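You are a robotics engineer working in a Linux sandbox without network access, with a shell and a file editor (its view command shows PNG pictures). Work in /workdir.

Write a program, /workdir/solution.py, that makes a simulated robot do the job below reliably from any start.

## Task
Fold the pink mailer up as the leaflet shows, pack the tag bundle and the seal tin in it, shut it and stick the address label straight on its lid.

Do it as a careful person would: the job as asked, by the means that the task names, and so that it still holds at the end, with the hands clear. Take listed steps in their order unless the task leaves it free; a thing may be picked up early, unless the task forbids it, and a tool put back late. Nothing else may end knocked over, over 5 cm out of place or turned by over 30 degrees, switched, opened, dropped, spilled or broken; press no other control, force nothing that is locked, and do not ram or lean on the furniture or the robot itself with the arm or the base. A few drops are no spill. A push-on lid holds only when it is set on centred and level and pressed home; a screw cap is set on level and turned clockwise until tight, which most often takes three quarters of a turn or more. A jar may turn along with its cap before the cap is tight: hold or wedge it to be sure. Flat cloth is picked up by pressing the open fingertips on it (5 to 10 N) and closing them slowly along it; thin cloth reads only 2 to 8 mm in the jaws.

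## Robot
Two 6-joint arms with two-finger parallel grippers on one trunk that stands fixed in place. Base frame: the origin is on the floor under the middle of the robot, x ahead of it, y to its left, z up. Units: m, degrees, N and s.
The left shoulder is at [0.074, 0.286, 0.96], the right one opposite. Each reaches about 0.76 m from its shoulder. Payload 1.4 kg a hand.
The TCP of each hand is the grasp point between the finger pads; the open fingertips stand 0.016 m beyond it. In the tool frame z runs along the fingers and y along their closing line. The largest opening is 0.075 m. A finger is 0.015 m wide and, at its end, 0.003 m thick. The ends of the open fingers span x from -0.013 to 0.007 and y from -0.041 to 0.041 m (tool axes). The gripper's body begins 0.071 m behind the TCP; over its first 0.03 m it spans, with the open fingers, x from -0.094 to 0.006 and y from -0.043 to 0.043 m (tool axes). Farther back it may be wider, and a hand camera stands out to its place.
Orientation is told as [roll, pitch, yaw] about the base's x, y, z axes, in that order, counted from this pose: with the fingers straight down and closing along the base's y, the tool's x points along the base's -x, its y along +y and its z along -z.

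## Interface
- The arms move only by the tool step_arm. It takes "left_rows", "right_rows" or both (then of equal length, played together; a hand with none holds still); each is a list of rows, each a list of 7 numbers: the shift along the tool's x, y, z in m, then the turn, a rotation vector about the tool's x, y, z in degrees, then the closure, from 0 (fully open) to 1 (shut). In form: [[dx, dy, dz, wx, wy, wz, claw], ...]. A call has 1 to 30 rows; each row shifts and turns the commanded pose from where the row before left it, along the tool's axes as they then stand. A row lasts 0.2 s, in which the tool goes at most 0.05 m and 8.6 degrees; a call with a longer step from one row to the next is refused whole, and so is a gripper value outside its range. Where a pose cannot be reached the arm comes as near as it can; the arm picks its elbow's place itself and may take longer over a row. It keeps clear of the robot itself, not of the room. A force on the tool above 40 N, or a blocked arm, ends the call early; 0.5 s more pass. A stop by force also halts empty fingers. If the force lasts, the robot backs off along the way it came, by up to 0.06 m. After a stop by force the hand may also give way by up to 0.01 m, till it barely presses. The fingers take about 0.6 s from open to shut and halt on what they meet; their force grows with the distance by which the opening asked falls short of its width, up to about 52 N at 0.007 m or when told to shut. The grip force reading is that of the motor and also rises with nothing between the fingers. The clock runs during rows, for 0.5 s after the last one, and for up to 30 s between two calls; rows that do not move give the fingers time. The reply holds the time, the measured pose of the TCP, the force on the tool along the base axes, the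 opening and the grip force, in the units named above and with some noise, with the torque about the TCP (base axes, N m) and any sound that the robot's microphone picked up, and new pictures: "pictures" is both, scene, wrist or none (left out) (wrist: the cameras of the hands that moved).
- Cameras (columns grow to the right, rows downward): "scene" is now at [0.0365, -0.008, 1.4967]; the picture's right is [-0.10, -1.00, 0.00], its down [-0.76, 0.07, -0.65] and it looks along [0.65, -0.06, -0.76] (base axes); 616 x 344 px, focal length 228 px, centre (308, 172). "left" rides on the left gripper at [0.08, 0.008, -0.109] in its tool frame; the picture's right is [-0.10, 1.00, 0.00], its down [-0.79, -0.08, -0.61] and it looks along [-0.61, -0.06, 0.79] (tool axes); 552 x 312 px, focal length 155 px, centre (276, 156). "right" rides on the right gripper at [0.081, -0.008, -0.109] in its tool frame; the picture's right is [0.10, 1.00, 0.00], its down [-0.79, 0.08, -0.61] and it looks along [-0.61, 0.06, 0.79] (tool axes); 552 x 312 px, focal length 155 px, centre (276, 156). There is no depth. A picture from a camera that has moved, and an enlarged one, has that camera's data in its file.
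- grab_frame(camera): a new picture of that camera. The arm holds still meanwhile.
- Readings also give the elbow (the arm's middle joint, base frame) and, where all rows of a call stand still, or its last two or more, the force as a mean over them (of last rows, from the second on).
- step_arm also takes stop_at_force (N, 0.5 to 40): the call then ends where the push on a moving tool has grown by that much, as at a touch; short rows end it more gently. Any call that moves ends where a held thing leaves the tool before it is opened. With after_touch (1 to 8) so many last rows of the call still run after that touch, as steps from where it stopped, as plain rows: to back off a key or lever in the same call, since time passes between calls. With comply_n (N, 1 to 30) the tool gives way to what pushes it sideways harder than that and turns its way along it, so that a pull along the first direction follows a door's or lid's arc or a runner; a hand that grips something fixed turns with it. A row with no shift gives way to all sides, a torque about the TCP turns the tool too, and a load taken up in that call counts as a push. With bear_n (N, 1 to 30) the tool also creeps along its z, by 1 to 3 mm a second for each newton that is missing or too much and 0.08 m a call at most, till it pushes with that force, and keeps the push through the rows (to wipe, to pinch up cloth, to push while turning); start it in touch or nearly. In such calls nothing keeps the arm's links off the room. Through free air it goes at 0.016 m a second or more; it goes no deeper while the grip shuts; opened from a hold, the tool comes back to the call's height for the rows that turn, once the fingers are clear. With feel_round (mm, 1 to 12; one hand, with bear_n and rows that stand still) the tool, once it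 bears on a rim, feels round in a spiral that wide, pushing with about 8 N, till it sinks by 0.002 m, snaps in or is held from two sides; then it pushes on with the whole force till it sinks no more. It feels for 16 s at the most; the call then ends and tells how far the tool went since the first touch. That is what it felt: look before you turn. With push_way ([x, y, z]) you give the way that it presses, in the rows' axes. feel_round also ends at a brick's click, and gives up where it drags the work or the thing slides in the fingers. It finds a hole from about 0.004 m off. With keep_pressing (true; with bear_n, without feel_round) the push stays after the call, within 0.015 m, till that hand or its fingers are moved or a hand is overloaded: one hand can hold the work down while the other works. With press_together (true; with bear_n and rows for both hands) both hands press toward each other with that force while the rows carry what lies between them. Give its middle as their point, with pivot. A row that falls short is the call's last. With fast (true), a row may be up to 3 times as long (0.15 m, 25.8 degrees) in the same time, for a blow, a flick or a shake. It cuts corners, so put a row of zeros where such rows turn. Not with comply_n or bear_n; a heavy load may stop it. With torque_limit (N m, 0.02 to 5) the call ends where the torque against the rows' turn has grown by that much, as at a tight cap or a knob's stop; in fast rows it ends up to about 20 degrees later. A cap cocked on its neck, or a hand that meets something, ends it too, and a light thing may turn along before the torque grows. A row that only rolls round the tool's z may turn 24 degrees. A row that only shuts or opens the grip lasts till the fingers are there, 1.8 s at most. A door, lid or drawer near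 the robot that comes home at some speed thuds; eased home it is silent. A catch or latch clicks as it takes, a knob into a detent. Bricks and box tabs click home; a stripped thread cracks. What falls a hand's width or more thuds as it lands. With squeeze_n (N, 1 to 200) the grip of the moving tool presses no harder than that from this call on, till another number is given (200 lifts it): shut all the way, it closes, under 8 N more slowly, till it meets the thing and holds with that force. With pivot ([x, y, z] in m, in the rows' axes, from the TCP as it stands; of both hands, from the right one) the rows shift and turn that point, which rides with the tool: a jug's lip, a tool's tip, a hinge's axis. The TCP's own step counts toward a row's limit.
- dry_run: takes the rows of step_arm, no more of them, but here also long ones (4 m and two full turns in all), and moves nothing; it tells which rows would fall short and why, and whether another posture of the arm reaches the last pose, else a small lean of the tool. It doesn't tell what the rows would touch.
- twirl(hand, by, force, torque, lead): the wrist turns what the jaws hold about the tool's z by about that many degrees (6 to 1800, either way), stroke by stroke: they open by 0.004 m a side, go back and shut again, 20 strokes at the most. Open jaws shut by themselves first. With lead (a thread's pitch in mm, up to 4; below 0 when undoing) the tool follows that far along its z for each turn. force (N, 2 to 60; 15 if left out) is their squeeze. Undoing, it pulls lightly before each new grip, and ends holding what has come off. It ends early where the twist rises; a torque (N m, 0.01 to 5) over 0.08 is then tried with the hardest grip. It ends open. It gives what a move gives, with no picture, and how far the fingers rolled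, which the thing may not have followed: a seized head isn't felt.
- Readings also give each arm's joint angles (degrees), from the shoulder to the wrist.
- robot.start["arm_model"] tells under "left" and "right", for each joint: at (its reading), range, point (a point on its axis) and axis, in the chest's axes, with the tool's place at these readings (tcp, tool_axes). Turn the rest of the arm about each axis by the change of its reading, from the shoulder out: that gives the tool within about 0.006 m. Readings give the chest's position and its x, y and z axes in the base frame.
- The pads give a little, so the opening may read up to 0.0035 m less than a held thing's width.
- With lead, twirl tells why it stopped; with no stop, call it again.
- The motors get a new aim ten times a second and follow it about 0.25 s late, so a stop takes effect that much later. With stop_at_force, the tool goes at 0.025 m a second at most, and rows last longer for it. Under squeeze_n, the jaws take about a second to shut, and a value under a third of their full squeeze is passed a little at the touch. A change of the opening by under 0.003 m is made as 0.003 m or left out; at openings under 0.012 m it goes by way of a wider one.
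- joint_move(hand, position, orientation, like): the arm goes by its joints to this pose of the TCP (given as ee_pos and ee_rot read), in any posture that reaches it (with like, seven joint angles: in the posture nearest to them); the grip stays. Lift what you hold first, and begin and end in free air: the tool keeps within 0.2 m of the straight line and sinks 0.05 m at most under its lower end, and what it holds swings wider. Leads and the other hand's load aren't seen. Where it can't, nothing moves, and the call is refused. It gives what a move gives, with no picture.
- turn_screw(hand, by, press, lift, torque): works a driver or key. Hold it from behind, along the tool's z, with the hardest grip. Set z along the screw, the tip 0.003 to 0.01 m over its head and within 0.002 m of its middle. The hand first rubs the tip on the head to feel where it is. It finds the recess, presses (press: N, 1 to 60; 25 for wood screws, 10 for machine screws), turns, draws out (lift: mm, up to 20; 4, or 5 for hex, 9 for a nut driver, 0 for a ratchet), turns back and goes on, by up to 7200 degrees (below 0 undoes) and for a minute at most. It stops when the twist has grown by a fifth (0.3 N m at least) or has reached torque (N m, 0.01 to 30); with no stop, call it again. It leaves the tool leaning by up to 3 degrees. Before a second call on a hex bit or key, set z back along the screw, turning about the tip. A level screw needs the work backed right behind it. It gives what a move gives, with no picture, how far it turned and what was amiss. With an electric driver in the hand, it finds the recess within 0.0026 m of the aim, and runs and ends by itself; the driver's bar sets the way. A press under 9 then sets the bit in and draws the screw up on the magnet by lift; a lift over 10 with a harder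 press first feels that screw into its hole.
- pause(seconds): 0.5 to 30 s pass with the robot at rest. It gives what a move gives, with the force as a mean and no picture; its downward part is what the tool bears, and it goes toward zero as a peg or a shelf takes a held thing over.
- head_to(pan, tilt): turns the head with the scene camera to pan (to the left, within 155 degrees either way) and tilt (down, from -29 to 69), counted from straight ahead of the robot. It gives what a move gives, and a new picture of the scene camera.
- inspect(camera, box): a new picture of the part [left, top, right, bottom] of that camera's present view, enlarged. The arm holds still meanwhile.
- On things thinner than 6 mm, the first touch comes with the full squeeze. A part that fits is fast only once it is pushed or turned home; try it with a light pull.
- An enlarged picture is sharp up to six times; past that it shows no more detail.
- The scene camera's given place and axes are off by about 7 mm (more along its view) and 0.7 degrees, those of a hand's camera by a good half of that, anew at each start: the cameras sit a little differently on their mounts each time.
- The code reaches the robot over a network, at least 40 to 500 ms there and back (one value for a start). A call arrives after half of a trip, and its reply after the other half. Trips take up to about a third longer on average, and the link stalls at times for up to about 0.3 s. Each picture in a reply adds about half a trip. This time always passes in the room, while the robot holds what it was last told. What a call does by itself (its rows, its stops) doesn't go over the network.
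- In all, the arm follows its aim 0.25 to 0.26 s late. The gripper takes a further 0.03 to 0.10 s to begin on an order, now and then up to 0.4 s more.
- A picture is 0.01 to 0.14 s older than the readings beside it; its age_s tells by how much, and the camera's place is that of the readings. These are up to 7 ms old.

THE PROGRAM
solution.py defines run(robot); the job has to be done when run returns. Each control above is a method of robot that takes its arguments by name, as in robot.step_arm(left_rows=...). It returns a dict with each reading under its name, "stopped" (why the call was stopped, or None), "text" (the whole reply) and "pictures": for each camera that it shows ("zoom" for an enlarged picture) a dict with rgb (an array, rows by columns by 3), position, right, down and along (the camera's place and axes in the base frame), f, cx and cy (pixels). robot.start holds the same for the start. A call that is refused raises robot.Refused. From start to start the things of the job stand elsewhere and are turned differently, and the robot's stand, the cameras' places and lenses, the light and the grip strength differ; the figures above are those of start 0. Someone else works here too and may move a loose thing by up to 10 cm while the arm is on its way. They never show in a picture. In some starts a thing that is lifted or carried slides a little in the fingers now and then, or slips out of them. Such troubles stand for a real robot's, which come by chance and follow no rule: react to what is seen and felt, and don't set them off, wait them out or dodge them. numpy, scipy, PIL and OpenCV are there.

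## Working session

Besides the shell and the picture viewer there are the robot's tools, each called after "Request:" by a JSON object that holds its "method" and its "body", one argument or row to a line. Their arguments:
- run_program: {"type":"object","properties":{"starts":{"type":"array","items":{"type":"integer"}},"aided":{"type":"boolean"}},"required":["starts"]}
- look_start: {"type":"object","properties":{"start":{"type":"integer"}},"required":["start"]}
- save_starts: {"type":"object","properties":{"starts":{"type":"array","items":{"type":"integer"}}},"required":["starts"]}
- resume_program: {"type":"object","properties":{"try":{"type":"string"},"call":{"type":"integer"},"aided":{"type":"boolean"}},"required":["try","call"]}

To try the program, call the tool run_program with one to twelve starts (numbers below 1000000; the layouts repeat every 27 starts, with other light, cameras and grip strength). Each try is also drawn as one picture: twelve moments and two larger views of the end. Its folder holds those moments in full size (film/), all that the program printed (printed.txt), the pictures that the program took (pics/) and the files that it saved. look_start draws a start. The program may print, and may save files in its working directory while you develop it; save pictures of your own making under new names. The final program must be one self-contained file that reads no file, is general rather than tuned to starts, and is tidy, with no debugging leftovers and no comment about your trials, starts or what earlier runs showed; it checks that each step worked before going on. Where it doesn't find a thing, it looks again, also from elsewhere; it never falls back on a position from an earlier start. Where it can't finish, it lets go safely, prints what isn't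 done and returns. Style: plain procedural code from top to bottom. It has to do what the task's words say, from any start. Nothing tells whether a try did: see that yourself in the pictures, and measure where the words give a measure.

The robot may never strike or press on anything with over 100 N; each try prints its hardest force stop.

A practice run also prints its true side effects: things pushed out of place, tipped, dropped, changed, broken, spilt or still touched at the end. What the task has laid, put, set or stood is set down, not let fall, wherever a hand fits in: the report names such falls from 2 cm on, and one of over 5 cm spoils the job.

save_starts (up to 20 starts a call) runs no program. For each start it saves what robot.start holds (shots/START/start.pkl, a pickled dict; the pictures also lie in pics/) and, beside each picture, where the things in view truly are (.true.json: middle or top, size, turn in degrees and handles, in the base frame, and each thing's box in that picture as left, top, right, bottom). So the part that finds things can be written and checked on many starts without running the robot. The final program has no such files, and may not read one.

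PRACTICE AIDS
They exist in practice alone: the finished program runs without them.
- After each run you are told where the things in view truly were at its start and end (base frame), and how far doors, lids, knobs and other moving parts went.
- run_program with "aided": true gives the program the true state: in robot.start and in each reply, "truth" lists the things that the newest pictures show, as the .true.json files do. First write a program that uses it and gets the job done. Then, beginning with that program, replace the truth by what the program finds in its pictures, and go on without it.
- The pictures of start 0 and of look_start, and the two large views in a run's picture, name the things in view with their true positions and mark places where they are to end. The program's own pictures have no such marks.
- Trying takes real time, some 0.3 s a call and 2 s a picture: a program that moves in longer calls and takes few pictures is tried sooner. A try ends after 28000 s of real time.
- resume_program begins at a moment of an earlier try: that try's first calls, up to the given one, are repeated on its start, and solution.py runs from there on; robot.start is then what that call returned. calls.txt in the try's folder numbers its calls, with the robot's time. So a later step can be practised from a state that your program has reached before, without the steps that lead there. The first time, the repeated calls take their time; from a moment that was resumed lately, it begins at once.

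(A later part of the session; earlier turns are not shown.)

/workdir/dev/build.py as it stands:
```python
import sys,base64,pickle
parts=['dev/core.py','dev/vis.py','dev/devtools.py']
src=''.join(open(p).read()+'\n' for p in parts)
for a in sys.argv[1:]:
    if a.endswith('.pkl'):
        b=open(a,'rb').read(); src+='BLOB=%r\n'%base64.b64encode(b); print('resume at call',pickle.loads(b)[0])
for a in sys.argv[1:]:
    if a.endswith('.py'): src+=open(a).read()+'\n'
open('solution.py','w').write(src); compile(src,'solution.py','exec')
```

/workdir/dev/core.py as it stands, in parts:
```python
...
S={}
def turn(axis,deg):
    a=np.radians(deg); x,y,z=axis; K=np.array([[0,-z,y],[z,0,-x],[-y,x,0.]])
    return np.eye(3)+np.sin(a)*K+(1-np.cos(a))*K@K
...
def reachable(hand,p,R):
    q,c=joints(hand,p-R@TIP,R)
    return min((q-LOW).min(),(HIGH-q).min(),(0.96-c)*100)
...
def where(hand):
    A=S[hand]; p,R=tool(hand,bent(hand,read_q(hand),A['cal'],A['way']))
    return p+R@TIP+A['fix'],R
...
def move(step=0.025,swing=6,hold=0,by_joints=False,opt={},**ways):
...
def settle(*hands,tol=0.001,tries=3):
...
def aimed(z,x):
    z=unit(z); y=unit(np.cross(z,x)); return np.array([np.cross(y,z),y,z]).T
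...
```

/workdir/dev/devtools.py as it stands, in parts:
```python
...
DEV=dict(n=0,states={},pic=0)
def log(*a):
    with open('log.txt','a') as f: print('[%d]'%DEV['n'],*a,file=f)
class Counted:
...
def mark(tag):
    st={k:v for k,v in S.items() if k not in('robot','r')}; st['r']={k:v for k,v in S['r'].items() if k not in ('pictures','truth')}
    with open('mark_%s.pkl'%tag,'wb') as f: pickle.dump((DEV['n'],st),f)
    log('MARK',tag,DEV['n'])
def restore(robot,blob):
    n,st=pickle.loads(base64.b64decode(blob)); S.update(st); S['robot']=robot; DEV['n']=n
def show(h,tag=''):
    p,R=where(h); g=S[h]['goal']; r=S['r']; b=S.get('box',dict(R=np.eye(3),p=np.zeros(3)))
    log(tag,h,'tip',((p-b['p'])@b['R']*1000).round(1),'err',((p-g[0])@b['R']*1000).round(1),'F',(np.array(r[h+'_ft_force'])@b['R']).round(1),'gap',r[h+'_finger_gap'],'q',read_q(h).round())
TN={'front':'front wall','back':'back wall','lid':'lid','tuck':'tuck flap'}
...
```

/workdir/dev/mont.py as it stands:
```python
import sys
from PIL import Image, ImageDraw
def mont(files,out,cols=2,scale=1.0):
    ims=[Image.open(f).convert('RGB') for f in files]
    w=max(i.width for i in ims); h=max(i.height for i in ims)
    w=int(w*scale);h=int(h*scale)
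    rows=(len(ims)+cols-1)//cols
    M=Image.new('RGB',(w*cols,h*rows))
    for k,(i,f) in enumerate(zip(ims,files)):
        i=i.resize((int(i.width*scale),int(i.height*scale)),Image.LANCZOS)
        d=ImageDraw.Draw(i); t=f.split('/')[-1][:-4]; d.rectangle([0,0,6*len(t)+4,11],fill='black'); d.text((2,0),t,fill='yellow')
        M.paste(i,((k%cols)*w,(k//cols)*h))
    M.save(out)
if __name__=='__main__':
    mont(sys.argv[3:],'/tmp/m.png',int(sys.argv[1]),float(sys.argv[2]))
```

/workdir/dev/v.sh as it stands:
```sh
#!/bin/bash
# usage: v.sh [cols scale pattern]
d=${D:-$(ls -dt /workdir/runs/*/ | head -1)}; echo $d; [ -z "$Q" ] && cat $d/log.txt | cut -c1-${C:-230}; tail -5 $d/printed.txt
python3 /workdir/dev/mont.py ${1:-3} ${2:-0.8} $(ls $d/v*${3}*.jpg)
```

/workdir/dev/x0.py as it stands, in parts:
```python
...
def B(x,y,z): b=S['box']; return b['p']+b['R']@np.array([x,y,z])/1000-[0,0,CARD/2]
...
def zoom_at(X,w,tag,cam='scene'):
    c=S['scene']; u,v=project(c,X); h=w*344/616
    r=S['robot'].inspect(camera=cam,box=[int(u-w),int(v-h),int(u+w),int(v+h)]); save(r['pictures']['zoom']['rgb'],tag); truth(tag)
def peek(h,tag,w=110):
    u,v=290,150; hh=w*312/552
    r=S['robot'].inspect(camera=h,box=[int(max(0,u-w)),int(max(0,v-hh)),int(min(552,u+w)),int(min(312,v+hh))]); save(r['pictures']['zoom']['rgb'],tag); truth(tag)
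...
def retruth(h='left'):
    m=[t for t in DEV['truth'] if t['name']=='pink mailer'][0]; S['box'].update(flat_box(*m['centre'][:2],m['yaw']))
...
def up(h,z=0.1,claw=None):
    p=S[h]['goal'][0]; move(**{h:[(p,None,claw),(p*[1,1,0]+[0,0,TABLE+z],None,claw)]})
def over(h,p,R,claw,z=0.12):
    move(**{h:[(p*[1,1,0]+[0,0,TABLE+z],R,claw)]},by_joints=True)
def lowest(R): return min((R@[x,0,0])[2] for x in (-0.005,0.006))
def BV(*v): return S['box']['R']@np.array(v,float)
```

View /tmp/m.png

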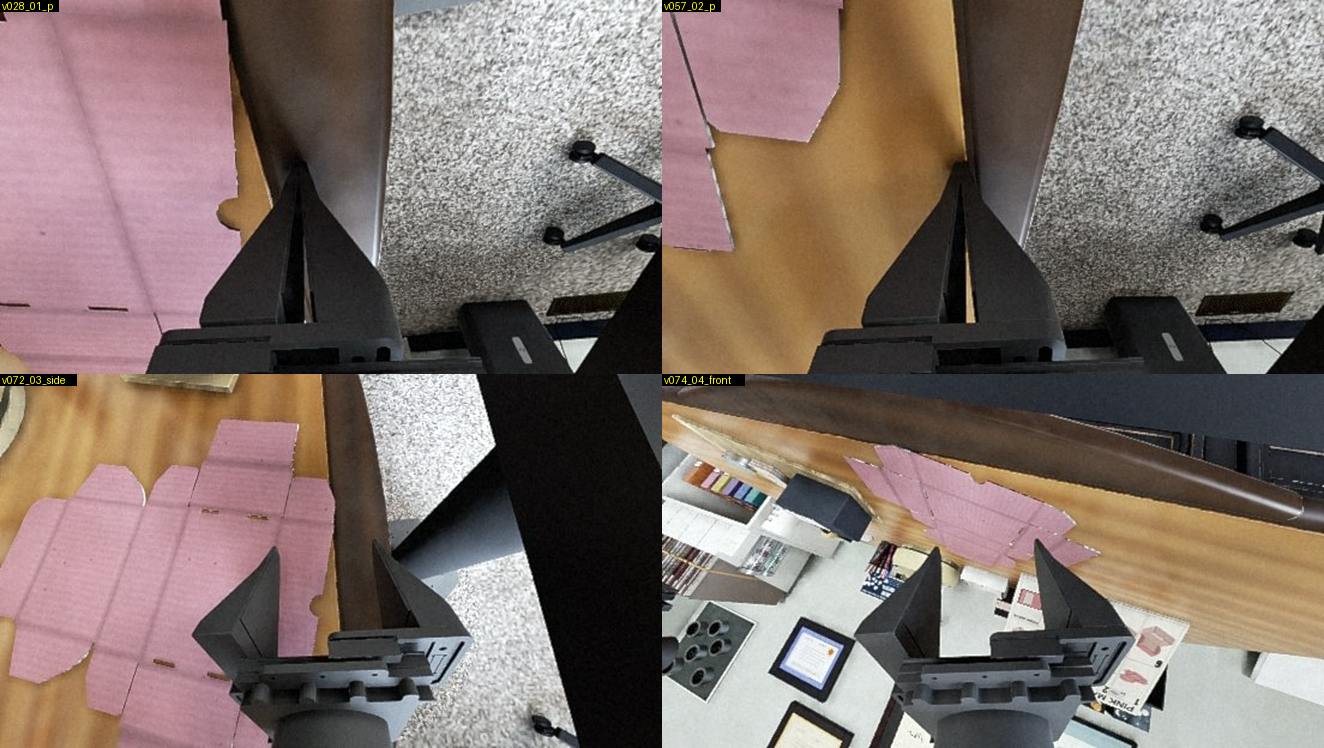

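```bash
cd /workdir; cat > dev/e11.py <<'E'
TARGET={'front':((-45,-113.3),(0,-1,0),57,'front'),'ear':((-135.3,-78),(-1,0,0),52,'fearL'),'side':((-205.3,0),(-1,0,0),119,'innerL'),'wing':((-127.4,182),(-1,0,0),49,'wingL')}
def flick(name,kind,t,side,depth,push,speed):
    h='left'; edge,out,L,key=TARGET[name]; out=BV(*out); along=np.cross(Z,out)
    if name=='wing': side=25
    if kind=='face':
        x=along*np.sign(along@BV(1,-1,0) if name=='front' else along@BV(0,-1,0)); R=aimed(-Z-out*np.tan(np.radians(t))-x*np.tan(np.radians(side))*(-1 if name=='front' else 1),x); claw=0
        c=R[:,1]*0.0375*np.sign(R[:,1]@out)+Z*lowest(R)
    else:
        R=aimed(-Z-out*np.tan(np.radians(t))+BV(0,1,0)*np.tan(np.radians(side)),-out); claw=1; c=R[:,0]*0.006; c[2]=lowest(R)
    E=B(*edge,0)
    P=lambda d,z:(E-out*d/1000+Z*z/1000-c,R,claw)
    if reachable(h,*P(0,0)[:2])<0: return
    over(h,P(-5,0)[0],R,claw,0.05); move(left=P(-5,8)); settle(h,tries=2); move(left=[P(-5,-depth),P(push,-depth)],step=0.004,hold=1)
    e=where(h)[0]+c-E; d0=-e@out*1000
    move(left=[P(push,0),P(push+1,14)],step=speed/1000,hold=1); e1=where(h)[0]+c-E
    S['robot'].inspect(camera='left',box=[200,100,380,200]); T={t['name'].replace('pink mailer ',''):t for t in DEV['truth']}
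    ang={k:round(T[n]['now']) for k,n in TN.items() if n in T and abs(T[n]['now'])>0.5}; ok=sum(ang.values())>4
    log('OK  ' if ok else 'fail',name,kind,'t',t,'s',side,'d',depth,'p',push,'v',speed,'| in %.1f z %.1f -> %.1f z %.1f'%(d0,e[2]*1000,-e1@out*1000,e1[2]*1000),ang)
    if 'pink mailer' in T: retruth()
    move(left=[P(-15,14),P(-15,30)])
    if ang: move(left=[P(15,30),P(15,-4),P(15,20)],step=0.012)
def run(robot):
    robot=Counted(robot); restore(robot,BLOB); up('left'); g=np.random.default_rng(1)
    for name in ('side','ear','wing','front'):
        for kind in ('face','edge'):
            for k in range(9):
                flick(name,kind,int(g.choice([0,6,12,22])),int(g.choice([0,0,15])),int(g.choice([3,6])),int(g.choice([10,16,24])),int(g.choice([3,6,14])))
E
python3 dev/build.py dev/x0.py dev/e11.py runs/013_start0/mark_a.pkl
```

```text
resume at call 9
```

Request:
{"method": "resume_program", "body": {
  "try": "runs/013_start0",
  "call": 9,
  "aided": true
}}

```text
start 0: the program ran to its end; ended at 743 s after 509 calls; force stops 0; side effects: swap box is still touched; picture: runs/017_start0/film.png
truly, at the start (base frame, m): pink mailer middle [0.428, 0.124, 0.751], turned -103.0 degrees; tag bundle middle [0.436, -0.348, 0.768], turned -18.0 degrees; pink mailer inside top [0.432, 0.123, 0.752], turned -103.0 degrees; seal tin middle [0.412, -0.421, 0.767], turned -18.0 degrees; address label middle [0.464, -0.262, 0.834], turned -18.0 degrees; pink mailer right front ear middle [0.322, 0.038, 0.751], turned to -0.0 degrees (shut 90.0, open 0.0); pink mailer front wall middle [0.345, 0.143, 0.751], turned to 0.0 degrees (shut 90.0, open 0.0); pink mailer right outer wall middle [0.401, 0.012, 0.751], turned to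 -0.0 degrees (shut 90.0, open 0.0); pink mailer right wall top middle [0.394, -0.019, 0.751], turned to 0.0 degrees (shut 90.0, open 0.0); pink mailer right inner wall middle [0.387, -0.049, 0.751], turned to 0.0 degrees (shut 90.0, open 0.0); pink mailer right back ear middle [0.484, -0.001, 0.751], turned to 0.0 degrees (shut 90.0, open 0.0); pink mailer left front ear middle [0.371, 0.248, 0.751], turned to -0.0 degrees (shut 90.0, open 0.0); pink mailer back wall middle [0.511, 0.104, 0.751], turned to -0.0 degrees (shut 90.0, open 0.0); pink mailer left outer wall middle [0.454, 0.236, 0.751], turned to -0.0 degrees (shut 90.0, open 0.0); pink mailer left wall top middle [0.461, 0.266, 0.751], turned to 0.0 degrees (shut 90.0, open 0.0); label feeder middle [0.476, -0.223, 0.796], turned -18.0 degrees
truly, at the end (base frame, m): pink mailer middle [0.429, 0.116, 0.751], turned -102.0 degrees; pink mailer inside top [0.433, 0.115, 0.752], turned -102.0 degrees; seal tin middle [0.412, -0.421, 0.767], turned -18.0 degrees; pink mailer right outer wall middle [0.405, 0.004, 0.751], turned to 0.0 degrees (shut 90.0, open 0.0); pink mailer front wall middle [0.346, 0.134, 0.751], turned to 0.0 degrees (shut 90.0, open 0.0); pink mailer right back ear middle [0.489, -0.007, 0.751], turned to 0.0 degrees (shut 90.0, open 0.0); pink mailer left front ear middle [0.37, 0.239, 0.751], turned to 0.2 degrees (shut 90.0, open 0.0); pink mailer right wall top middle [0.399, -0.027, 0.751], turned to -0.0 degrees (shut 90.0, open 0.0); pink mailer back wall middle [0.512, 0.099, 0.751], turned to 0.0 degrees (shut 90.0, open 0.0); pink mailer right front ear middle [0.325, 0.028, 0.751], turned to 0.0 degrees (shut 90.0, open 0.0); pink mailer right inner wall middle [0.393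, -0.057, 0.751], turned to -0.0 degrees (shut 90.0, open 0.0); pink mailer left outer wall middle [0.453, 0.229, 0.751], turned to 0.0 degrees (shut 90.0, open 0.0); pink mailer left wall top middle [0.459, 0.259, 0.751], turned to -0.0 degrees (shut 90.0, open 0.0); pink mailer right lid wing middle [0.576, -0.016, 0.751], turned to 0.0 degrees (shut 90.0, open 0.0); pink mailer lid middle [0.594, 0.081, 0.751], turned to -0.0 degrees (shut 90.0, open 0.0); pink mailer left inner wall middle [0.466, 0.289, 0.751], turned to 0.0 degrees (shut 90.0, open 0.0)
truly, parts that move: pink mailer right front ear turns from 90 (shut) to 0 (open) degrees: -0 at the start, -0 to -0 on the way, 0 at the end; pink mailer front wall turns from 90 (shut) to 0 (open) degrees: 0 at the start, 0 to 0.1 on the way, 0 at the end; pink mailer right outer wall turns from 90 (shut) to 0 (open) degrees: -0 at the start, -0 to -0 on the way, 0 at the end; pink mailer right wall top turns from 90 (shut) to 0 (open) degrees: 0 at the start, 0 to 0 on the way, -0 at the end; pink mailer right inner wall turns from 90 (shut) to 0 (open) degrees: 0 at the start, 0 to 0 on the way, -0 at the end; pink mailer right back ear turns from 90 (shut) to 0 (open) degrees: 0 at the start, 0 to 0 on the way, 0 at the end; pink mailer left front ear turns from 90 (shut) to 0 (open) degrees: -0 at the start, -0 to 14.9 on the way, 0.2 at the end; pink mailer back wall turns from 90 (shut) to 0 (open) degrees: -0 at the start, -0 to 2 on the way, 0 at the end
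```

```bash
cd /workdir; cat $(ls -dt runs/*/ | head -1)/log.txt | grep -v unreach | cut -d' ' -f2- | tr -d "'{}:" | cut -c1-130
```

```text
OK   side face t 6 s 0 d 6 p 24 v 3 | in 1.7 z -3.1 -> 2.4 z 9.4 outerL 2, topL 3, innerL 3
fail side face t 0 s 15 d 6 p 10 v 3 | in -2.9 z 3.3 -> 7.0 z 12.6 
fail side face t 22 s 0 d 3 p 24 v 3 | in 1.8 z -1.4 -> 23.6 z 8.0 
OK   side face t 6 s 0 d 6 p 10 v 3 | in -0.1 z -2.1 -> 0.9 z 9.1 outerL 3, topL 2, innerL 2
fail side face t 22 s 15 d 6 p 16 v 14 | in -4.0 z -1.5 -> 13.0 z 10.5 topL 1, innerL 1
OK   side face t 6 s 0 d 6 p 10 v 3 | in -0.4 z -1.6 -> 0.3 z 8.7 outerL 3, topL 2, innerL 2
fail side face t 0 s 0 d 6 p 10 v 6 | in -6.4 z 2.1 -> 5.7 z 10.8 
OK   side face t 6 s 15 d 3 p 16 v 3 | in -0.1 z -2.1 -> 0.8 z 12.8 outerL 4, topL 3, innerL 3
fail side face t 0 s 15 d 3 p 10 v 6 | in -2.8 z 2.5 -> 6.8 z 10.6 
fail side edge t 6 s 0 d 6 p 24 v 14 | in -1.2 z -0.6 -> 21.7 z 12.3 topL 1, innerL 1
OK   side edge t 0 s 15 d 3 p 16 v 14 | in -2.6 z 0.6 -> -1.9 z 10.7 outerL 3, topL 3, innerL 2
fail side edge t 6 s 15 d 3 p 10 v 14 | in -3.0 z 0.1 -> 7.7 z 13.4 
fail side edge t 6 s 0 d 3 p 10 v 6 | in -2.3 z -0.8 -> 10.3 z 6.9 
fail side edge t 12 s 0 d 6 p 16 v 6 | in 0.7 z -0.8 -> 17.5 z 9.9 
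fail side edge t 22 s 15 d 3 p 10 v 14 | in 0.3 z 0.3 -> 11.0 z 8.9 
fail side edge t 12 s 15 d 3 p 16 v 3 | in 2.4 z 0.6 -> 15.2 z 8.0 
fail side edge t 6 s 0 d 6 p 24 v 3 | in -1.2 z -1.2 -> 23.3 z 10.1 topL 1, innerL 1
fail side edge t 12 s 15 d 3 p 16 v 14 | in 2.9 z 0.8 -> 15.3 z 7.2 
fail ear face t 12 s 0 d 6 p 16 v 14 | in 0.0 z -2.4 -> 11.4 z 11.3 
fail ear face t 22 s 0 d 3 p 16 v 14 | in 1.7 z -0.7 -> 18.3 z 11.3 
fail ear face t 0 s 15 d 6 p 24 v 14 | in -6.1 z 4.4 -> 18.9 z 12.2 
fail ear face t 0 s 0 d 6 p 16 v 3 | in -1.6 z 2.5 -> 16.3 z 12.0 
OK   ear face t 6 s 0 d 3 p 24 v 14 | in 3.2 z -2.8 -> 6.7 z 10.9 fearL 15
fail ear face t 22 s 15 d 6 p 10 v 6 | in -2.2 z -0.9 -> 6.4 z 10.3 fearL 1
fail ear face t 12 s 0 d 6 p 10 v 14 | in -0.4 z -2.0 -> 6.9 z 11.7 fearL 1
fail ear face t 12 s 0 d 6 p 16 v 14 | in 0.4 z -2.6 -> 13.4 z 12.6 
fail ear face t 22 s 0 d 3 p 10 v 14 | in -0.9 z -0.8 -> 8.5 z 11.8 
fail ear edge t 12 s 15 d 6 p 24 v 14 | in 6.0 z 0.9 -> 23.7 z 12.2 
fail ear edge t 22 s 0 d 3 p 16 v 6 | in 5.5 z -0.1 -> 13.0 z 11.6 
fail ear edge t 22 s 15 d 3 p 16 v 6 | in 4.9 z 0.6 -> 16.7 z 10.7 
fail ear edge t 22 s 0 d 3 p 24 v 6 | in 5.6 z -0.5 -> 21.0 z 10.3 
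fail ear edge t 22 s 15 d 6 p 16 v 14 | in 4.9 z 0.2 -> 14.2 z 13.5 
fail ear edge t 0 s 0 d 3 p 10 v 14 | in -6.6 z -0.3 -> 4.7 z 9.8 fearL 1
fail ear edge t 22 s 15 d 3 p 24 v 14 | in 6.5 z 0.4 -> 22.6 z 11.0 
fail ear edge t 6 s 0 d 6 p 24 v 6 | in 1.5 z -1.0 -> 24.7 z 10.2 
fail ear edge t 0 s 0 d 3 p 24 v 3 | in -0.5 z 0.0 -> 19.4 z 12.5 
fail wing face t 0 s 25 d 6 p 10 v 6 | in 5.8 z 1.6 -> 8.4 z 3.8 
fail wing face t 6 s 25 d 3 p 16 v 3 | in 0.5 z -2.2 -> 0.5 z 2.3 wingL 3
fail wing face t 12 s 25 d 6 p 10 v 6 | in -2.0 z -1.4 -> 6.6 z 4.4 
fail wing face t 12 s 25 d 3 p 10 v 14 | in -0.1 z -1.3 -> 0.0 z 4.5 back 1, wingL 3
OK   wing face t 12 s 25 d 3 p 16 v 14 | in -1.8 z -2.3 -> 0.9 z 4.0 back 1, wingL 4
fail wing face t 22 s 25 d 6 p 10 v 14 | in -6.7 z -0.0 -> 2.8 z 3.2 
OK   wing face t 6 s 25 d 6 p 16 v 14 | in 0.1 z -2.2 -> 0.9 z 8.6 back 2, lid 1, wingL 6
fail wing face t 0 s 25 d 6 p 10 v 3 | in 0.1 z 1.9 -> 9.1 z 9.7 wingL 1
fail wing face t 0 s 25 d 3 p 10 v 14 | in 3.4 z 2.4 -> 4.9 z 6.5 
fail wing edge t 6 s 25 d 6 p 10 v 14 | in -3.9 z 0.5 -> 4.8 z 4.5 
fail wing edge t 22 s 25 d 3 p 16 v 3 | in 6.5 z 1.3 -> 16.5 z 4.7 
fail wing edge t 6 s 25 d 6 p 16 v 6 | in 2.4 z 0.3 -> 2.7 z 3.1 wingL 2
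fail wing edge t 0 s 25 d 3 p 24 v 14 | in 3.0 z 0.8 -> 15.0 z 8.0 wingL 1
fail wing edge t 12 s 25 d 3 p 10 v 6 | in 2.4 z 1.1 -> 10.8 z 4.4 
fail wing edge t 12 s 25 d 3 p 10 v 3 | in -5.8 z 0.8 -> 5.0 z 3.0 
fail wing edge t 0 s 25 d 3 p 10 v 3 | in 5.1 z 2.3 -> 9.9 z 9.7 
fail wing edge t 12 s 25 d 6 p 16 v 3 | in 5.3 z 1.1 -> 12.0 z 3.8 
fail wing edge t 22 s 25 d 6 p 10 v 14 | in -0.9 z 0.7 -> 10.8 z 4.3 
fail front face t 12 s 15 d 6 p 16 v 6 | in -2.7 z -2.4 -> 16.6 z 13.5 
fail front face t 22 s 15 d 6 p 16 v 6 | in -2.4 z -1.7 -> 15.3 z 14.2 
fail front face t 12 s 0 d 3 p 16 v 6 | in -1.7 z -2.4 -> 16.6 z 14.1 
fail front face t 0 s 0 d 3 p 24 v 6 | in -3.0 z 4.4 -> 23.4 z 12.7 
fail front face t 6 s 15 d 6 p 10 v 14 | in -0.4 z -1.8 -> 13.3 z 14.1 
fail front face t 22 s 15 d 6 p 24 v 3 | in -2.4 z -2.8 -> 20.6 z 13.9 
fail front face t 0 s 15 d 3 p 16 v 14 | in -2.1 z 3.4 -> 17.4 z 12.3 
fail front face t 6 s 0 d 6 p 24 v 3 | in -3.4 z -3.0 -> 24.0 z 12.7 
fail front face t 22 s 15 d 6 p 10 v 14 | in -2.1 z -0.5 -> 11.5 z 14.1 
```

```bash
cd /workdir; cat > dev/e12.py <<'E'
TARGET={'front':((-45,-113.3),(0,-1,0),57,'front'),'ear':((-135.3,-78),(-1,0,0),52,'fearL'),'side':((-205.3,0),(-1,0,0),119,'innerL'),'wing':((-127.4,182),(-1,0,0),49,'wingL')}
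def flick(name,t,side,F,N,speed):
    h='left'; edge,out,L,key=TARGET[name]; out=BV(*out); along=np.cross(Z,out)
    if name=='wing': side=25
    x=along*np.sign(along@BV(1,-1,0) if name=='front' else along@BV(0,-1,0)); s=np.radians(side)*(-1 if name=='front' else 1)
    R=turn(along,t)@aimed(-Z*np.cos(s)-x*np.sin(s),x); claw=0
    c=R[:,1]*0.0375*np.sign(R[:,1]@out)+Z*lowest(R)
    E=B(*edge,0)
    P=lambda d,z,F=0,N=0:(E-out*d/1000+Z*z/1000-c,R,claw,-out*F-Z*N)
    if reachable(h,*P(0,0)[:2])<0: return
    over(h,P(-4,0)[0],R,claw,0.05); move(left=P(-4,8)); settle(h,tries=2); move(left=[P(-4,0),P(-4,0,0,2),P(-4,0,0,4)],step=0.004,hold=1); e0=where(h)[0]+c-E
    move(left=[P(-2,0,F/2,4),P(0,0,F,4),P(0,0,F,(N+4)/2),P(0,0,F,N)],step=0.004,hold=1)
    e=where(h)[0]+c-E; d0=-e@out*1000
    move(left=[P(0,0,F,0),P(1,14,F,0)],step=speed/1000,hold=1); e1=where(h)[0]+c-E
    S['robot'].inspect(camera='left',box=[200,100,380,200]); T={t['name'].replace('pink mailer ',''):t for t in DEV['truth']}
    ang={k:round(T[n]['now']) for k,n in TN.items() if n in T and abs(T[n]['now'])>0.5}; ok=sum(ang.values())>3
    log('OK  ' if ok else 'fail',name,'t',t,'s',side,'F',F,'N',N,'v',speed,'| %.1f z %.1f in %.1f z %.1f -> %.1f z %.1f'%(-e0@out*1000,e0[2]*1000,d0,e[2]*1000,-e1@out*1000,e1[2]*1000),ang)
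    if 'pink mailer' in T: retruth()
    move(left=[P(-15,14),P(-15,30)])
    if ang: move(left=[P(15,30),P(15,0,0,4),P(15,20)],step=0.012)
def run(robot):
    robot=Counted(robot); restore(robot,BLOB); up('left'); g=np.random.default_rng(2)
    for name,n in (('side',10),('wing',10),('front',18)):
            for k in range(n):
                flick(name,int(g.choice([3,5,8])),int(g.choice([0,0,15])),float(g.choice([3,4.5,6])),int(g.choice([1,2,3])),int(g.choice([2,6])))
E
python3 dev/build.py dev/x0.py dev/e12.py runs/013_start0/mark_a.pkl
```

```text
resume at call 9
```

Request:
{"method": "resume_program", "body": {
  "try": "runs/013_start0",
  "call": 9,
  "aided": true
}}

```text
start 0: the program ran to its end; ended at 433 s after 292 calls; force stops 0; side effects: swap box is still touched; picture: runs/018_start0/film.png
truly, at the start (base frame, m): pink mailer middle [0.428, 0.124, 0.751], turned -103.0 degrees; tag bundle middle [0.436, -0.348, 0.768], turned -18.0 degrees; pink mailer inside top [0.432, 0.123, 0.752], turned -103.0 degrees; seal tin middle [0.412, -0.421, 0.767], turned -18.0 degrees; address label middle [0.464, -0.262, 0.834], turned -18.0 degrees; pink mailer right front ear middle [0.322, 0.038, 0.751], turned to -0.0 degrees (shut 90.0, open 0.0); pink mailer front wall middle [0.345, 0.143, 0.751], turned to 0.0 degrees (shut 90.0, open 0.0); pink mailer right outer wall middle [0.401, 0.012, 0.751], turned to -0.0 degrees (shut 90.0, open 0.0); pink mailer right wall top middle [0.394, -0.019, 0.751], turned to 0.0 degrees (shut 90.0, open 0.0); pink mailer right inner wall middle [0.387, -0.049, 0.751], turned to 0.0 degrees (shut 90.0, open 0.0); pink mailer right back ear middle [0.484, -0.001, 0.751], turned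 to 0.0 degrees (shut 90.0, open 0.0); pink mailer left front ear middle [0.371, 0.248, 0.751], turned to -0.0 degrees (shut 90.0, open 0.0); pink mailer back wall middle [0.511, 0.104, 0.751], turned to -0.0 degrees (shut 90.0, open 0.0); pink mailer left outer wall middle [0.454, 0.236, 0.751], turned to -0.0 degrees (shut 90.0, open 0.0); pink mailer left wall top middle [0.461, 0.266, 0.751], turned to 0.0 degrees (shut 90.0, open 0.0); label feeder middle [0.476, -0.223, 0.796], turned -18.0 degrees
truly, at the end (base frame, m): pink mailer middle [0.489, 0.09, 0.751], turned -149.0 degrees; pink mailer inside top [0.491, 0.086, 0.752], turned -149.0 degrees; seal tin middle [0.412, -0.422, 0.767], turned -18.0 degrees; pink mailer front wall middle [0.446, 0.163, 0.751], turned to -0.0 degrees (shut 90.0, open 0.0); pink mailer right outer wall middle [0.39, 0.031, 0.751], turned to 0.0 degrees (shut 90.0, open 0.0); pink mailer left front ear middle [0.539, 0.217, 0.752], turned to 1.3 degrees (shut 90.0, open 0.0); pink mailer right wall top middle [0.363, 0.015, 0.751], turned to -0.0 degrees (shut 90.0, open 0.0); pink mailer right back ear middle [0.439, -0.037, 0.751], turned to 0.0 degrees (shut 90.0, open 0.0); pink mailer back wall middle [0.532, 0.017, 0.751], turned to 0.1 degrees (shut 90.0, open 0.0); pink mailer left outer wall middle [0.588, 0.149, 0.751], turned to 0.0 degrees (shut 90.0, open 0.0); pink mailer right front ear middle [0.353, 0.106, 0.752], turned to 1.3 degrees (shut 90.0, open 0.0); pink mailer right inner wall middle [0.337, -0.001, 0.751], turned to -0.0 degrees (shut 90.0, open 0.0); pink mailer left wall top middle [0.615, 0.165, 0.751], turned to -0.0 degrees (shut 90.0, open 0.0); pink mailer left inner wall middle [0.641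, 0.18, 0.751], turned to 0.0 degrees (shut 90.0, open 0.0); pink mailer left back ear middle [0.624, 0.073, 0.751], turned to 0.0 degrees (shut 90.0, open 0.0); pink mailer right lid wing middle [0.491, -0.107, 0.751], turned to -0.0 degrees (shut 90.0, open 0.0)
truly, parts that move: pink mailer right front ear turns from 90 (shut) to 0 (open) degrees: -0 at the start, -0 to 1.3 on the way, 1.3 at the end; pink mailer front wall turns from 90 (shut) to 0 (open) degrees: 0 at the start, 0 to 9.8 on the way, -0 at the end; pink mailer right outer wall turns from 90 (shut) to 0 (open) degrees: -0 at the start, -0 to -0 on the way, 0 at the end; pink mailer right wall top turns from 90 (shut) to 0 (open) degrees: 0 at the start, 0 to 0 on the way, -0 at the end; pink mailer right inner wall turns from 90 (shut) to 0 (open) degrees: 0 at the start, 0 to 0 on the way, -0 at the end; pink mailer right back ear turns from 90 (shut) to 0 (open) degrees: 0 at the start, 0 to 0 on the way, 0 at the end; pink mailer left front ear turns from 90 (shut) to 0 (open) degrees: -0 at the start, -0 to 1.3 on the way, 1.3 at the end; pink mailer back wall turns from 90 (shut) to 0 (open) degrees: -0 at the start, -0 to 0.1 on the way, 0.1 at the end
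```

```bash
cd /workdir; cat $(ls -dt runs/*/ | head -1)/log.txt | grep -v unreach | cut -d' ' -f2- | tr -d "'{}:" | cut -c1-130
```

```text
OK   side t 8 s 0 F 3.0 N 1 v 2 | -2.4 z -1.5 in 1.2 z -0.3 -> 1.7 z 9.6 outerL 2, topL 3, innerL 2
OK   side t 8 s 0 F 3.0 N 2 v 6 | -5.8 z -1.1 in 0.2 z -0.2 -> 1.0 z 9.1 outerL 3, topL 2, innerL 2
OK   side t 8 s 15 F 6.0 N 1 v 6 | -5.0 z -1.1 in 2.9 z 0.5 -> 4.3 z 10.5 outerL 2, topL 3, innerL 3
OK   side t 3 s 0 F 3.0 N 1 v 6 | -3.8 z -1.7 in 0.4 z -0.3 -> 1.0 z 9.7 outerL 3, topL 2, innerL 2
OK   side t 3 s 0 F 3.0 N 1 v 6 | -4.6 z -1.5 in 0.3 z -0.4 -> 0.6 z 9.7 outerL 3, topL 2, innerL 2
OK   side t 5 s 15 F 6.0 N 3 v 2 | -5.3 z -1.1 in 1.3 z -0.2 -> 2.7 z 12.9 topL 6, innerL 6
OK   side t 3 s 0 F 6.0 N 3 v 6 | -6.2 z -1.7 in 1.5 z -0.7 -> 2.6 z 12.5 outerL 2, topL 4, innerL 4
OK   side t 8 s 0 F 4.5 N 1 v 2 | -5.0 z -1.1 in 0.9 z 0.7 -> 1.6 z 10.3 outerL 2, topL 3, innerL 3
OK   side t 3 s 0 F 4.5 N 2 v 6 | -1.3 z -1.5 in 1.7 z -0.5 -> 2.5 z 12.0 outerL 2, topL 3, innerL 3
OK   side t 8 s 15 F 6.0 N 3 v 2 | -5.8 z -0.8 in 0.4 z -0.3 -> 2.1 z 11.2 outerL 1, topL 4, innerL 4
fail wing t 8 s 25 F 3.0 N 2 v 6 | -4.7 z -2.2 in 2.4 z 0.5 -> 26.2 z 6.9 
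fail wing t 8 s 25 F 3.0 N 2 v 2 | -3.7 z -1.6 in 1.2 z 2.0 -> 23.1 z 10.1 wingL 1
fail wing t 8 s 25 F 4.5 N 3 v 6 | -4.6 z -1.7 in 12.1 z 1.4 -> 35.1 z 9.5 
fail front t 5 s 15 F 4.5 N 2 v 2 | -4.2 z -1.0 in 15.2 z 4.1 -> 35.5 z 20.0 
fail front t 8 s 0 F 6.0 N 2 v 2 | -7.7 z -1.1 in 48.6 z 18.3 -> 51.2 z 31.5 
fail front t 8 s 15 F 6.0 N 2 v 2 | -5.0 z -1.0 in 26.4 z 6.1 -> 43.4 z 23.9 
fail front t 8 s 15 F 4.5 N 2 v 2 | -6.2 z -0.8 in 24.7 z 6.8 -> 29.4 z 19.5 
fail front t 8 s 0 F 4.5 N 1 v 6 | -4.9 z -1.1 in 30.5 z 9.9 -> 34.9 z 24.2 
fail front t 5 s 0 F 3.0 N 1 v 2 | -6.7 z -1.7 in 3.5 z 1.5 -> 20.2 z 14.4 
fail front t 8 s 15 F 4.5 N 1 v 2 | -4.9 z -1.2 in 9.4 z 2.1 -> 26.0 z 15.4 
fail front t 5 s 0 F 4.5 N 2 v 6 | -6.2 z -1.6 in 8.3 z 2.7 -> 31.2 z 20.6 
fail front t 5 s 0 F 4.5 N 3 v 6 | -7.1 z -1.6 in 6.0 z 1.2 -> 26.2 z 17.9 
fail front t 8 s 0 F 4.5 N 3 v 6 | -4.3 z -1.4 in 5.0 z 1.0 -> 27.7 z 18.8 front 1
OK   front t 3 s 0 F 4.5 N 3 v 6 | -6.1 z -1.8 in 0.9 z -0.3 -> 1.4 z 7.2 front 6, fearL 1
OK   front t 3 s 0 F 6.0 N 3 v 6 | -3.0 z -1.8 in 2.3 z -0.6 -> 2.9 z 5.4 front 5, fearL 1
OK   front t 3 s 0 F 6.0 N 1 v 2 | -4.4 z -1.5 in 3.2 z 2.7 -> 5.1 z 10.5 front 10, fearL 1
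fail front t 8 s 0 F 6.0 N 1 v 2 | -7.4 z -1.8 in 2.5 z 0.8 -> 36.4 z 19.6 front 1
OK   front t 3 s 0 F 4.5 N 1 v 6 | -6.2 z -1.9 in 1.6 z 0.6 -> 2.1 z 5.9 front 5
fail front t 8 s 0 F 3.0 N 3 v 2 | -5.4 z -1.5 in 0.7 z -0.1 -> 14.1 z 16.7 front 1, fearL 1, fearR 1
OK   front t 5 s 15 F 4.5 N 2 v 2 | -4.3 z -1.4 in 1.2 z -0.2 -> 1.4 z 6.5 front 6, fearL 1, fearR 1
OK   front t 3 s 0 F 3.0 N 3 v 2 | -4.0 z -2.0 in 0.8 z -1.0 -> 1.7 z 6.1 front 6, fearL 1, fearR 1
```

```bash
cd /workdir; cat > dev/e13.py <<'E'
def run(robot):
    robot=Counted(robot); restore(robot,BLOB); h='left'; up(h)
    move(right=[(None,None,1,[0,0,-13])])
    out=BV(0,-1,0); along=np.cross(Z,out); x=BV(1,0,0); H=B(-45,-56,0)
    def P(a,r,t,F=0,N=0,side=0,dz=0):
        s=-np.radians(side); R=turn(along,t)@aimed(-Z*np.cos(s)-x*np.sin(s),x); c=R[:,1]*0.0375*np.sign(R[:,1]@out)+Z*lowest(R)
        e=out*np.cos(np.radians(a))+Z*np.sin(np.radians(a)); return (H+e*r/1000-c+Z*dz/1000,R,0,-e*F-Z*N)
    over(h,P(0,61,3)[0],P(0,61,3)[1],0,0.05); move(left=P(0,61,3,dz=8)); settle(h,tries=2)
    move(left=[P(0,61,3),P(0,61,3,0,2),P(0,61,3,0,4)],step=0.004,hold=1)
    move(left=[P(0,59,3,2,4),P(0,57,3,3.5,4),P(0,57,3,3.5,3)],step=0.004,hold=1); show(h,'in')
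    move(left=[P(0,57,3,3.5,0)]+[P(a,57,3,3.5) for a in (4,8,12,16,20)],step=0.005,hold=1); show(h,'20'); peek(h,'20',100)
    move(left=[P(26,57,10,3.2),P(32,56,18,2.5),P(38,53,25,1.5),P(44,48,28,0.5),P(50,45,28)],step=0.005,hold=1); show(h,'50'); peek(h,'50',100); mark('b')
    arc=lambda a:P(a,45,np.interp(a,[50,100],[28,10]),side=np.interp(a,[50,100],[0,20]))
    move(left=[arc(a) for a in range(60,101,10)],step=0.008); peek(h,'100',200); zoom_at(B(0,0,50),110,'100')
    for top in (100,115,130,145,160):
        W=[arc(a) for a in range(top-65,top+1,5)]
        if top>100: move(left=W,step=0.012,hold=2); peek(h,'at%d'%top,200); show(h)
        move(left=W[::-1],step=0.012,hold=2); peek(h,'free%d'%top,200)
        if top==130: mark('c')
    mark('d')
E
python3 dev/build.py dev/x0.py dev/e13.py runs/013_start0/mark_a.pkl
```

```text
resume at call 9
```

Request:
{"method": "resume_program", "body": {
  "try": "runs/013_start0",
  "call": 9,
  "aided": true
}}

```text
start 0: the program ran to its end; ended at 80 s after 33 calls; force stops 0; side effects: swap box is still touched; picture: runs/019_start0/film.png
truly, at the start (base frame, m): pink mailer middle [0.428, 0.124, 0.751], turned -103.0 degrees; tag bundle middle [0.436, -0.348, 0.768], turned -18.0 degrees; pink mailer inside top [0.432, 0.123, 0.752], turned -103.0 degrees; seal tin middle [0.412, -0.421, 0.767], turned -18.0 degrees; address label middle [0.464, -0.262, 0.834], turned -18.0 degrees; pink mailer right front ear middle [0.322, 0.038, 0.751], turned to -0.0 degrees (shut 90.0, open 0.0); pink mailer front wall middle [0.345, 0.143, 0.751], turned to 0.0 degrees (shut 90.0, open 0.0); pink mailer right outer wall middle [0.401, 0.012, 0.751], turned to -0.0 degrees (shut 90.0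, open 0.0); pink mailer right wall top middle [0.394, -0.019, 0.751], turned to 0.0 degrees (shut 90.0, open 0.0); pink mailer right inner wall middle [0.387, -0.049, 0.751], turned to 0.0 degrees (shut 90.0, open 0.0); pink mailer right back ear middle [0.484, -0.001, 0.751], turned to 0.0 degrees (shut 90.0, open 0.0); pink mailer left front ear middle [0.371, 0.248, 0.751], turned to -0.0 degrees (shut 90.0, open 0.0); pink mailer back wall middle [0.511, 0.104, 0.751], turned to -0.0 degrees (shut 90.0, open 0.0); pink mailer left outer wall middle [0.454, 0.236, 0.751], turned to -0.0 degrees (shut 90.0, open 0.0); pink mailer left wall top middle [0.461, 0.266, 0.751], turned to 0.0 degrees (shut 90.0, open 0.0); label feeder middle [0.476, -0.223, 0.796], turned -18.0 degrees
truly, at the end (base frame, m): pink mailer middle [0.429, 0.123, 0.751], turned -104.0 degrees; pink mailer inside top [0.433, 0.123, 0.752], turned -104.0 degrees; seal tin middle [0.412, -0.421, 0.767], turned -18.0 degrees; pink mailer right outer wall middle [0.402, 0.012, 0.751], turned to 0.0 degrees (shut 90.0, open 0.0); pink mailer right back ear middle [0.484, -0.001, 0.751], turned to 0.0 degrees (shut 90.0, open 0.0); pink mailer right wall top middle [0.394, -0.019, 0.751], turned to -0.0 degrees (shut 90.0, open 0.0); pink mailer back wall middle [0.512, 0.103, 0.751], turned to 0.0 degrees (shut 90.0, open 0.0); pink mailer left outer wall middle [0.457, 0.235, 0.751], turned to -0.0 degrees (shut 90.0, open 0.0); pink mailer front wall middle [0.347, 0.144, 0.751], turned to 0.9 degrees (shut 90.0, open 0.0); pink mailer left front ear middle [0.374, 0.248, 0.751], turned to 0.0 degrees (shut 90.0, open 0.0); pink mailer right front ear middle [0.322, 0.038, 0.751], turned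 to 0.0 degrees (shut 90.0, open 0.0); pink mailer left wall top middle [0.464, 0.266, 0.751], turned to -0.0 degrees (shut 90.0, open 0.0); pink mailer right inner wall middle [0.387, -0.049, 0.751], turned to -0.0 degrees (shut 90.0, open 0.0); pink mailer left back ear middle [0.536, 0.208, 0.751], turned to 0.0 degrees (shut 90.0, open 0.0); pink mailer left inner wall middle [0.472, 0.295, 0.751], turned to 0.0 degrees (shut 90.0, open 0.0); pink mailer right lid wing middle [0.571, -0.014, 0.751], turned to 0.0 degrees (shut 90.0, open 0.0)
truly, parts that move: pink mailer right front ear turns from 90 (shut) to 0 (open) degrees: -0 at the start, -0 to -0 on the way, 0 at the end; pink mailer front wall turns from 90 (shut) to 0 (open) degrees: 0 at the start, 0 to 0.9 on the way, 0.9 at the end; pink mailer right outer wall turns from 90 (shut) to 0 (open) degrees: -0 at the start, -0 to -0 on the way, 0 at the end; pink mailer right wall top turns from 90 (shut) to 0 (open) degrees: 0 at the start, 0 to 0 on the way, -0 at the end; pink mailer right inner wall turns from 90 (shut) to 0 (open) degrees: 0 at the start, 0 to 0 on the way, -0 at the end; pink mailer right back ear turns from 90 (shut) to 0 (open) degrees: 0 at the start, 0 to 0 on the way, 0 at the end; pink mailer left front ear turns from 90 (shut) to 0 (open) degrees: -0 at the start, -0 to -0 on the way, 0 at the end; pink mailer back wall turns from 90 (shut) to 0 (open) degrees: -0 at the start, -0 to -0 on the way, 0 at the end
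```

```bash
cd /workdir; C=150 dev/v.sh 5 0.52
```

```text
/workdir/runs/019_start0/
[17] in left tip [-45.8 -71.4   1.4] err [-0.8  4.2  0.2] F [-0.2 -6.1  1.6] gap 0.0751 q [-13.  27.  35.  24.   0. -92.]
[18] 20 left tip [-46.  -42.8  26.6] err [-1.  29.3  5.9] F [-0.4  0.5 -2.4] gap 0.0751 q [-13.  24.  32.  25.   0. -93.]
[19]    T 20 429 123 751 -104 t0 | front 1
[20] 50 left tip [-43.9 -52.3  52.2] err [ 1.1 -0.5  0.9] F [-1.  -4.1  1.6] gap 0.0751 q [-13.   9.  55.  -2.  -0. -92.]
[21]    T 50 429 123 751 -104 t0 | front 1
[21] MARK b 21
[23]    T 100 429 123 751 -104 t0 | front 1
[24]    T 100 429 123 751 -104 t0 | front 1
[26]    T free100 429 123 751 -104 t0 | front 1
[28]    T at115 429 123 751 -104 t0 | front 1
[28]  left tip [-46.8   1.6  49.9] err [-1.8  1.6  1.7] F [ 1.3 -4.   0.6] gap 0.0751 q [ -4.  33.  18.  32. -22. -83.]
[30]    T free115 429 123 751 -104 t0 | front 1
[32]    T at130 429 123 751 -104 t0 | front 1
[32]  left tip [-45.5  11.1  43.4] err [-0.5  1.2  1.5] F [-0.3 -4.9  1. ] gap 0.0751 q [ -4.  36.  15.  32. -21. -83.]
[34]    T free130 429 123 751 -104 t0 | front 1
[34] MARK c 34
[36]    T at145 429 123 751 -104 t0 | front 1
[36]  left tip [-44.8  18.6  35.3] err [0.2 0.8 2.1] F [-0.3 -4.6  1.4] gap 0.0751 q [ -4.  38.  13.  32. -22. -83.]
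[38]    T free145 429 123 751 -104 t0 | front 1
[40]    T at160 429 123 751 -104 t0 | front 1
[40]  left tip [-44.8  23.3  25.5] err [0.2 0.1 2.6] F [-0.6 -4.6  1.7] gap 0.0751 q [ -4.  40.  12.  31. -22. -83.]
[42]    T free160 429 123 751 -104 t0 | front 1
[42] MARK d 42
```

View /tmp/m.png

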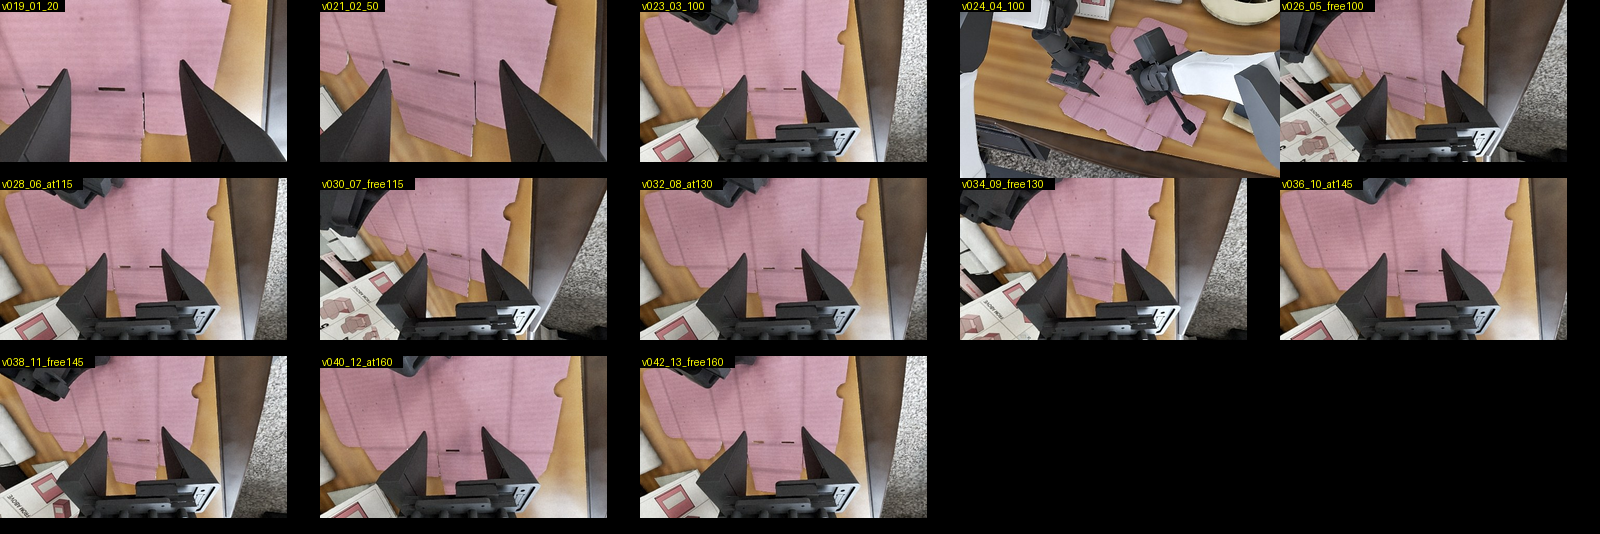

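```bash
cd /workdir; cat > dev/e14.py <<'E'
def ang():
    S['robot'].inspect(camera='left',box=[200,100,380,200]); T={t['name'].replace('pink mailer ',''):t for t in DEV['truth']}
    return T['front wall']['now'] if 'front wall' in T else -99
def run(robot):
    robot=Counted(robot); restore(robot,BLOB); h='left'; up(h)
    move(right=[(None,None,1,[0,0,-17])])
    def P(a,r,t,F=0,N=0,side=0,dz=0):
        out=BV(0,-1,0); along=np.cross(Z,out); x=BV(1,0,0); H=B(-45,-56,0)
        s=-np.radians(side); R=turn(along,t)@aimed(-Z*np.cos(s)-x*np.sin(s),x); c=R[:,1]*0.0375*np.sign(R[:,1]@out)+Z*lowest(R)
        e=out*np.cos(np.radians(a))+Z*np.sin(np.radians(a)); return (H+e*r/1000-c+Z*dz/1000,R,0,-e*F-Z*N)
    def lift(t,F,stops):
        move(left=[P(0,70,t,dz=20),P(0,62,t,dz=8)]); settle(h,tries=2)
        move(left=[P(0,62,t),P(0,62,t,0,2),P(0,62,t,0,4)],step=0.004,hold=1)
        move(left=[P(0,60,t,F/2,5),P(0,57,t,F,5),P(0,57,t,F,4),P(0,57,t,F,3)],step=0.004,hold=1); s=''; a0=0
        for a in stops:
            move(left=[P(b,57,t,F) for b in np.arange(a0,a+1,3)],hold=1); a0=a; e=(where(h)[0]-P(a,57,t)[0])@S['box']['R']*1000
            s+=' | %d: %.0f (%.0f %.0f)'%(a,ang(),e[1],e[2])
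        move(left=[P(a,57,t),P(a,75,t)]); log('t',t,'F',F,s,'rest',ang()); retruth()
    def flatten(): move(left=[P(0,75,10,dz=50),P(0,45,10,dz=50),P(0,45,10,0,6),P(0,45,10,dz=20)],step=0.012); log('flat',ang())
    for F in (3.5,5,7): lift(3,F,(3,6,9,15,24)); flatten()
    lift(3,4,(9,15)); lift(12,4,(9,15,24)); lift(25,3,(15,30)); flatten()
    lift(3,4,(15,)); lift(20,3,(9,15,30)); flatten()
E
python3 dev/build.py dev/x0.py dev/e14.py runs/013_start0/mark_a.pkl
```

```text
resume at call 9
```

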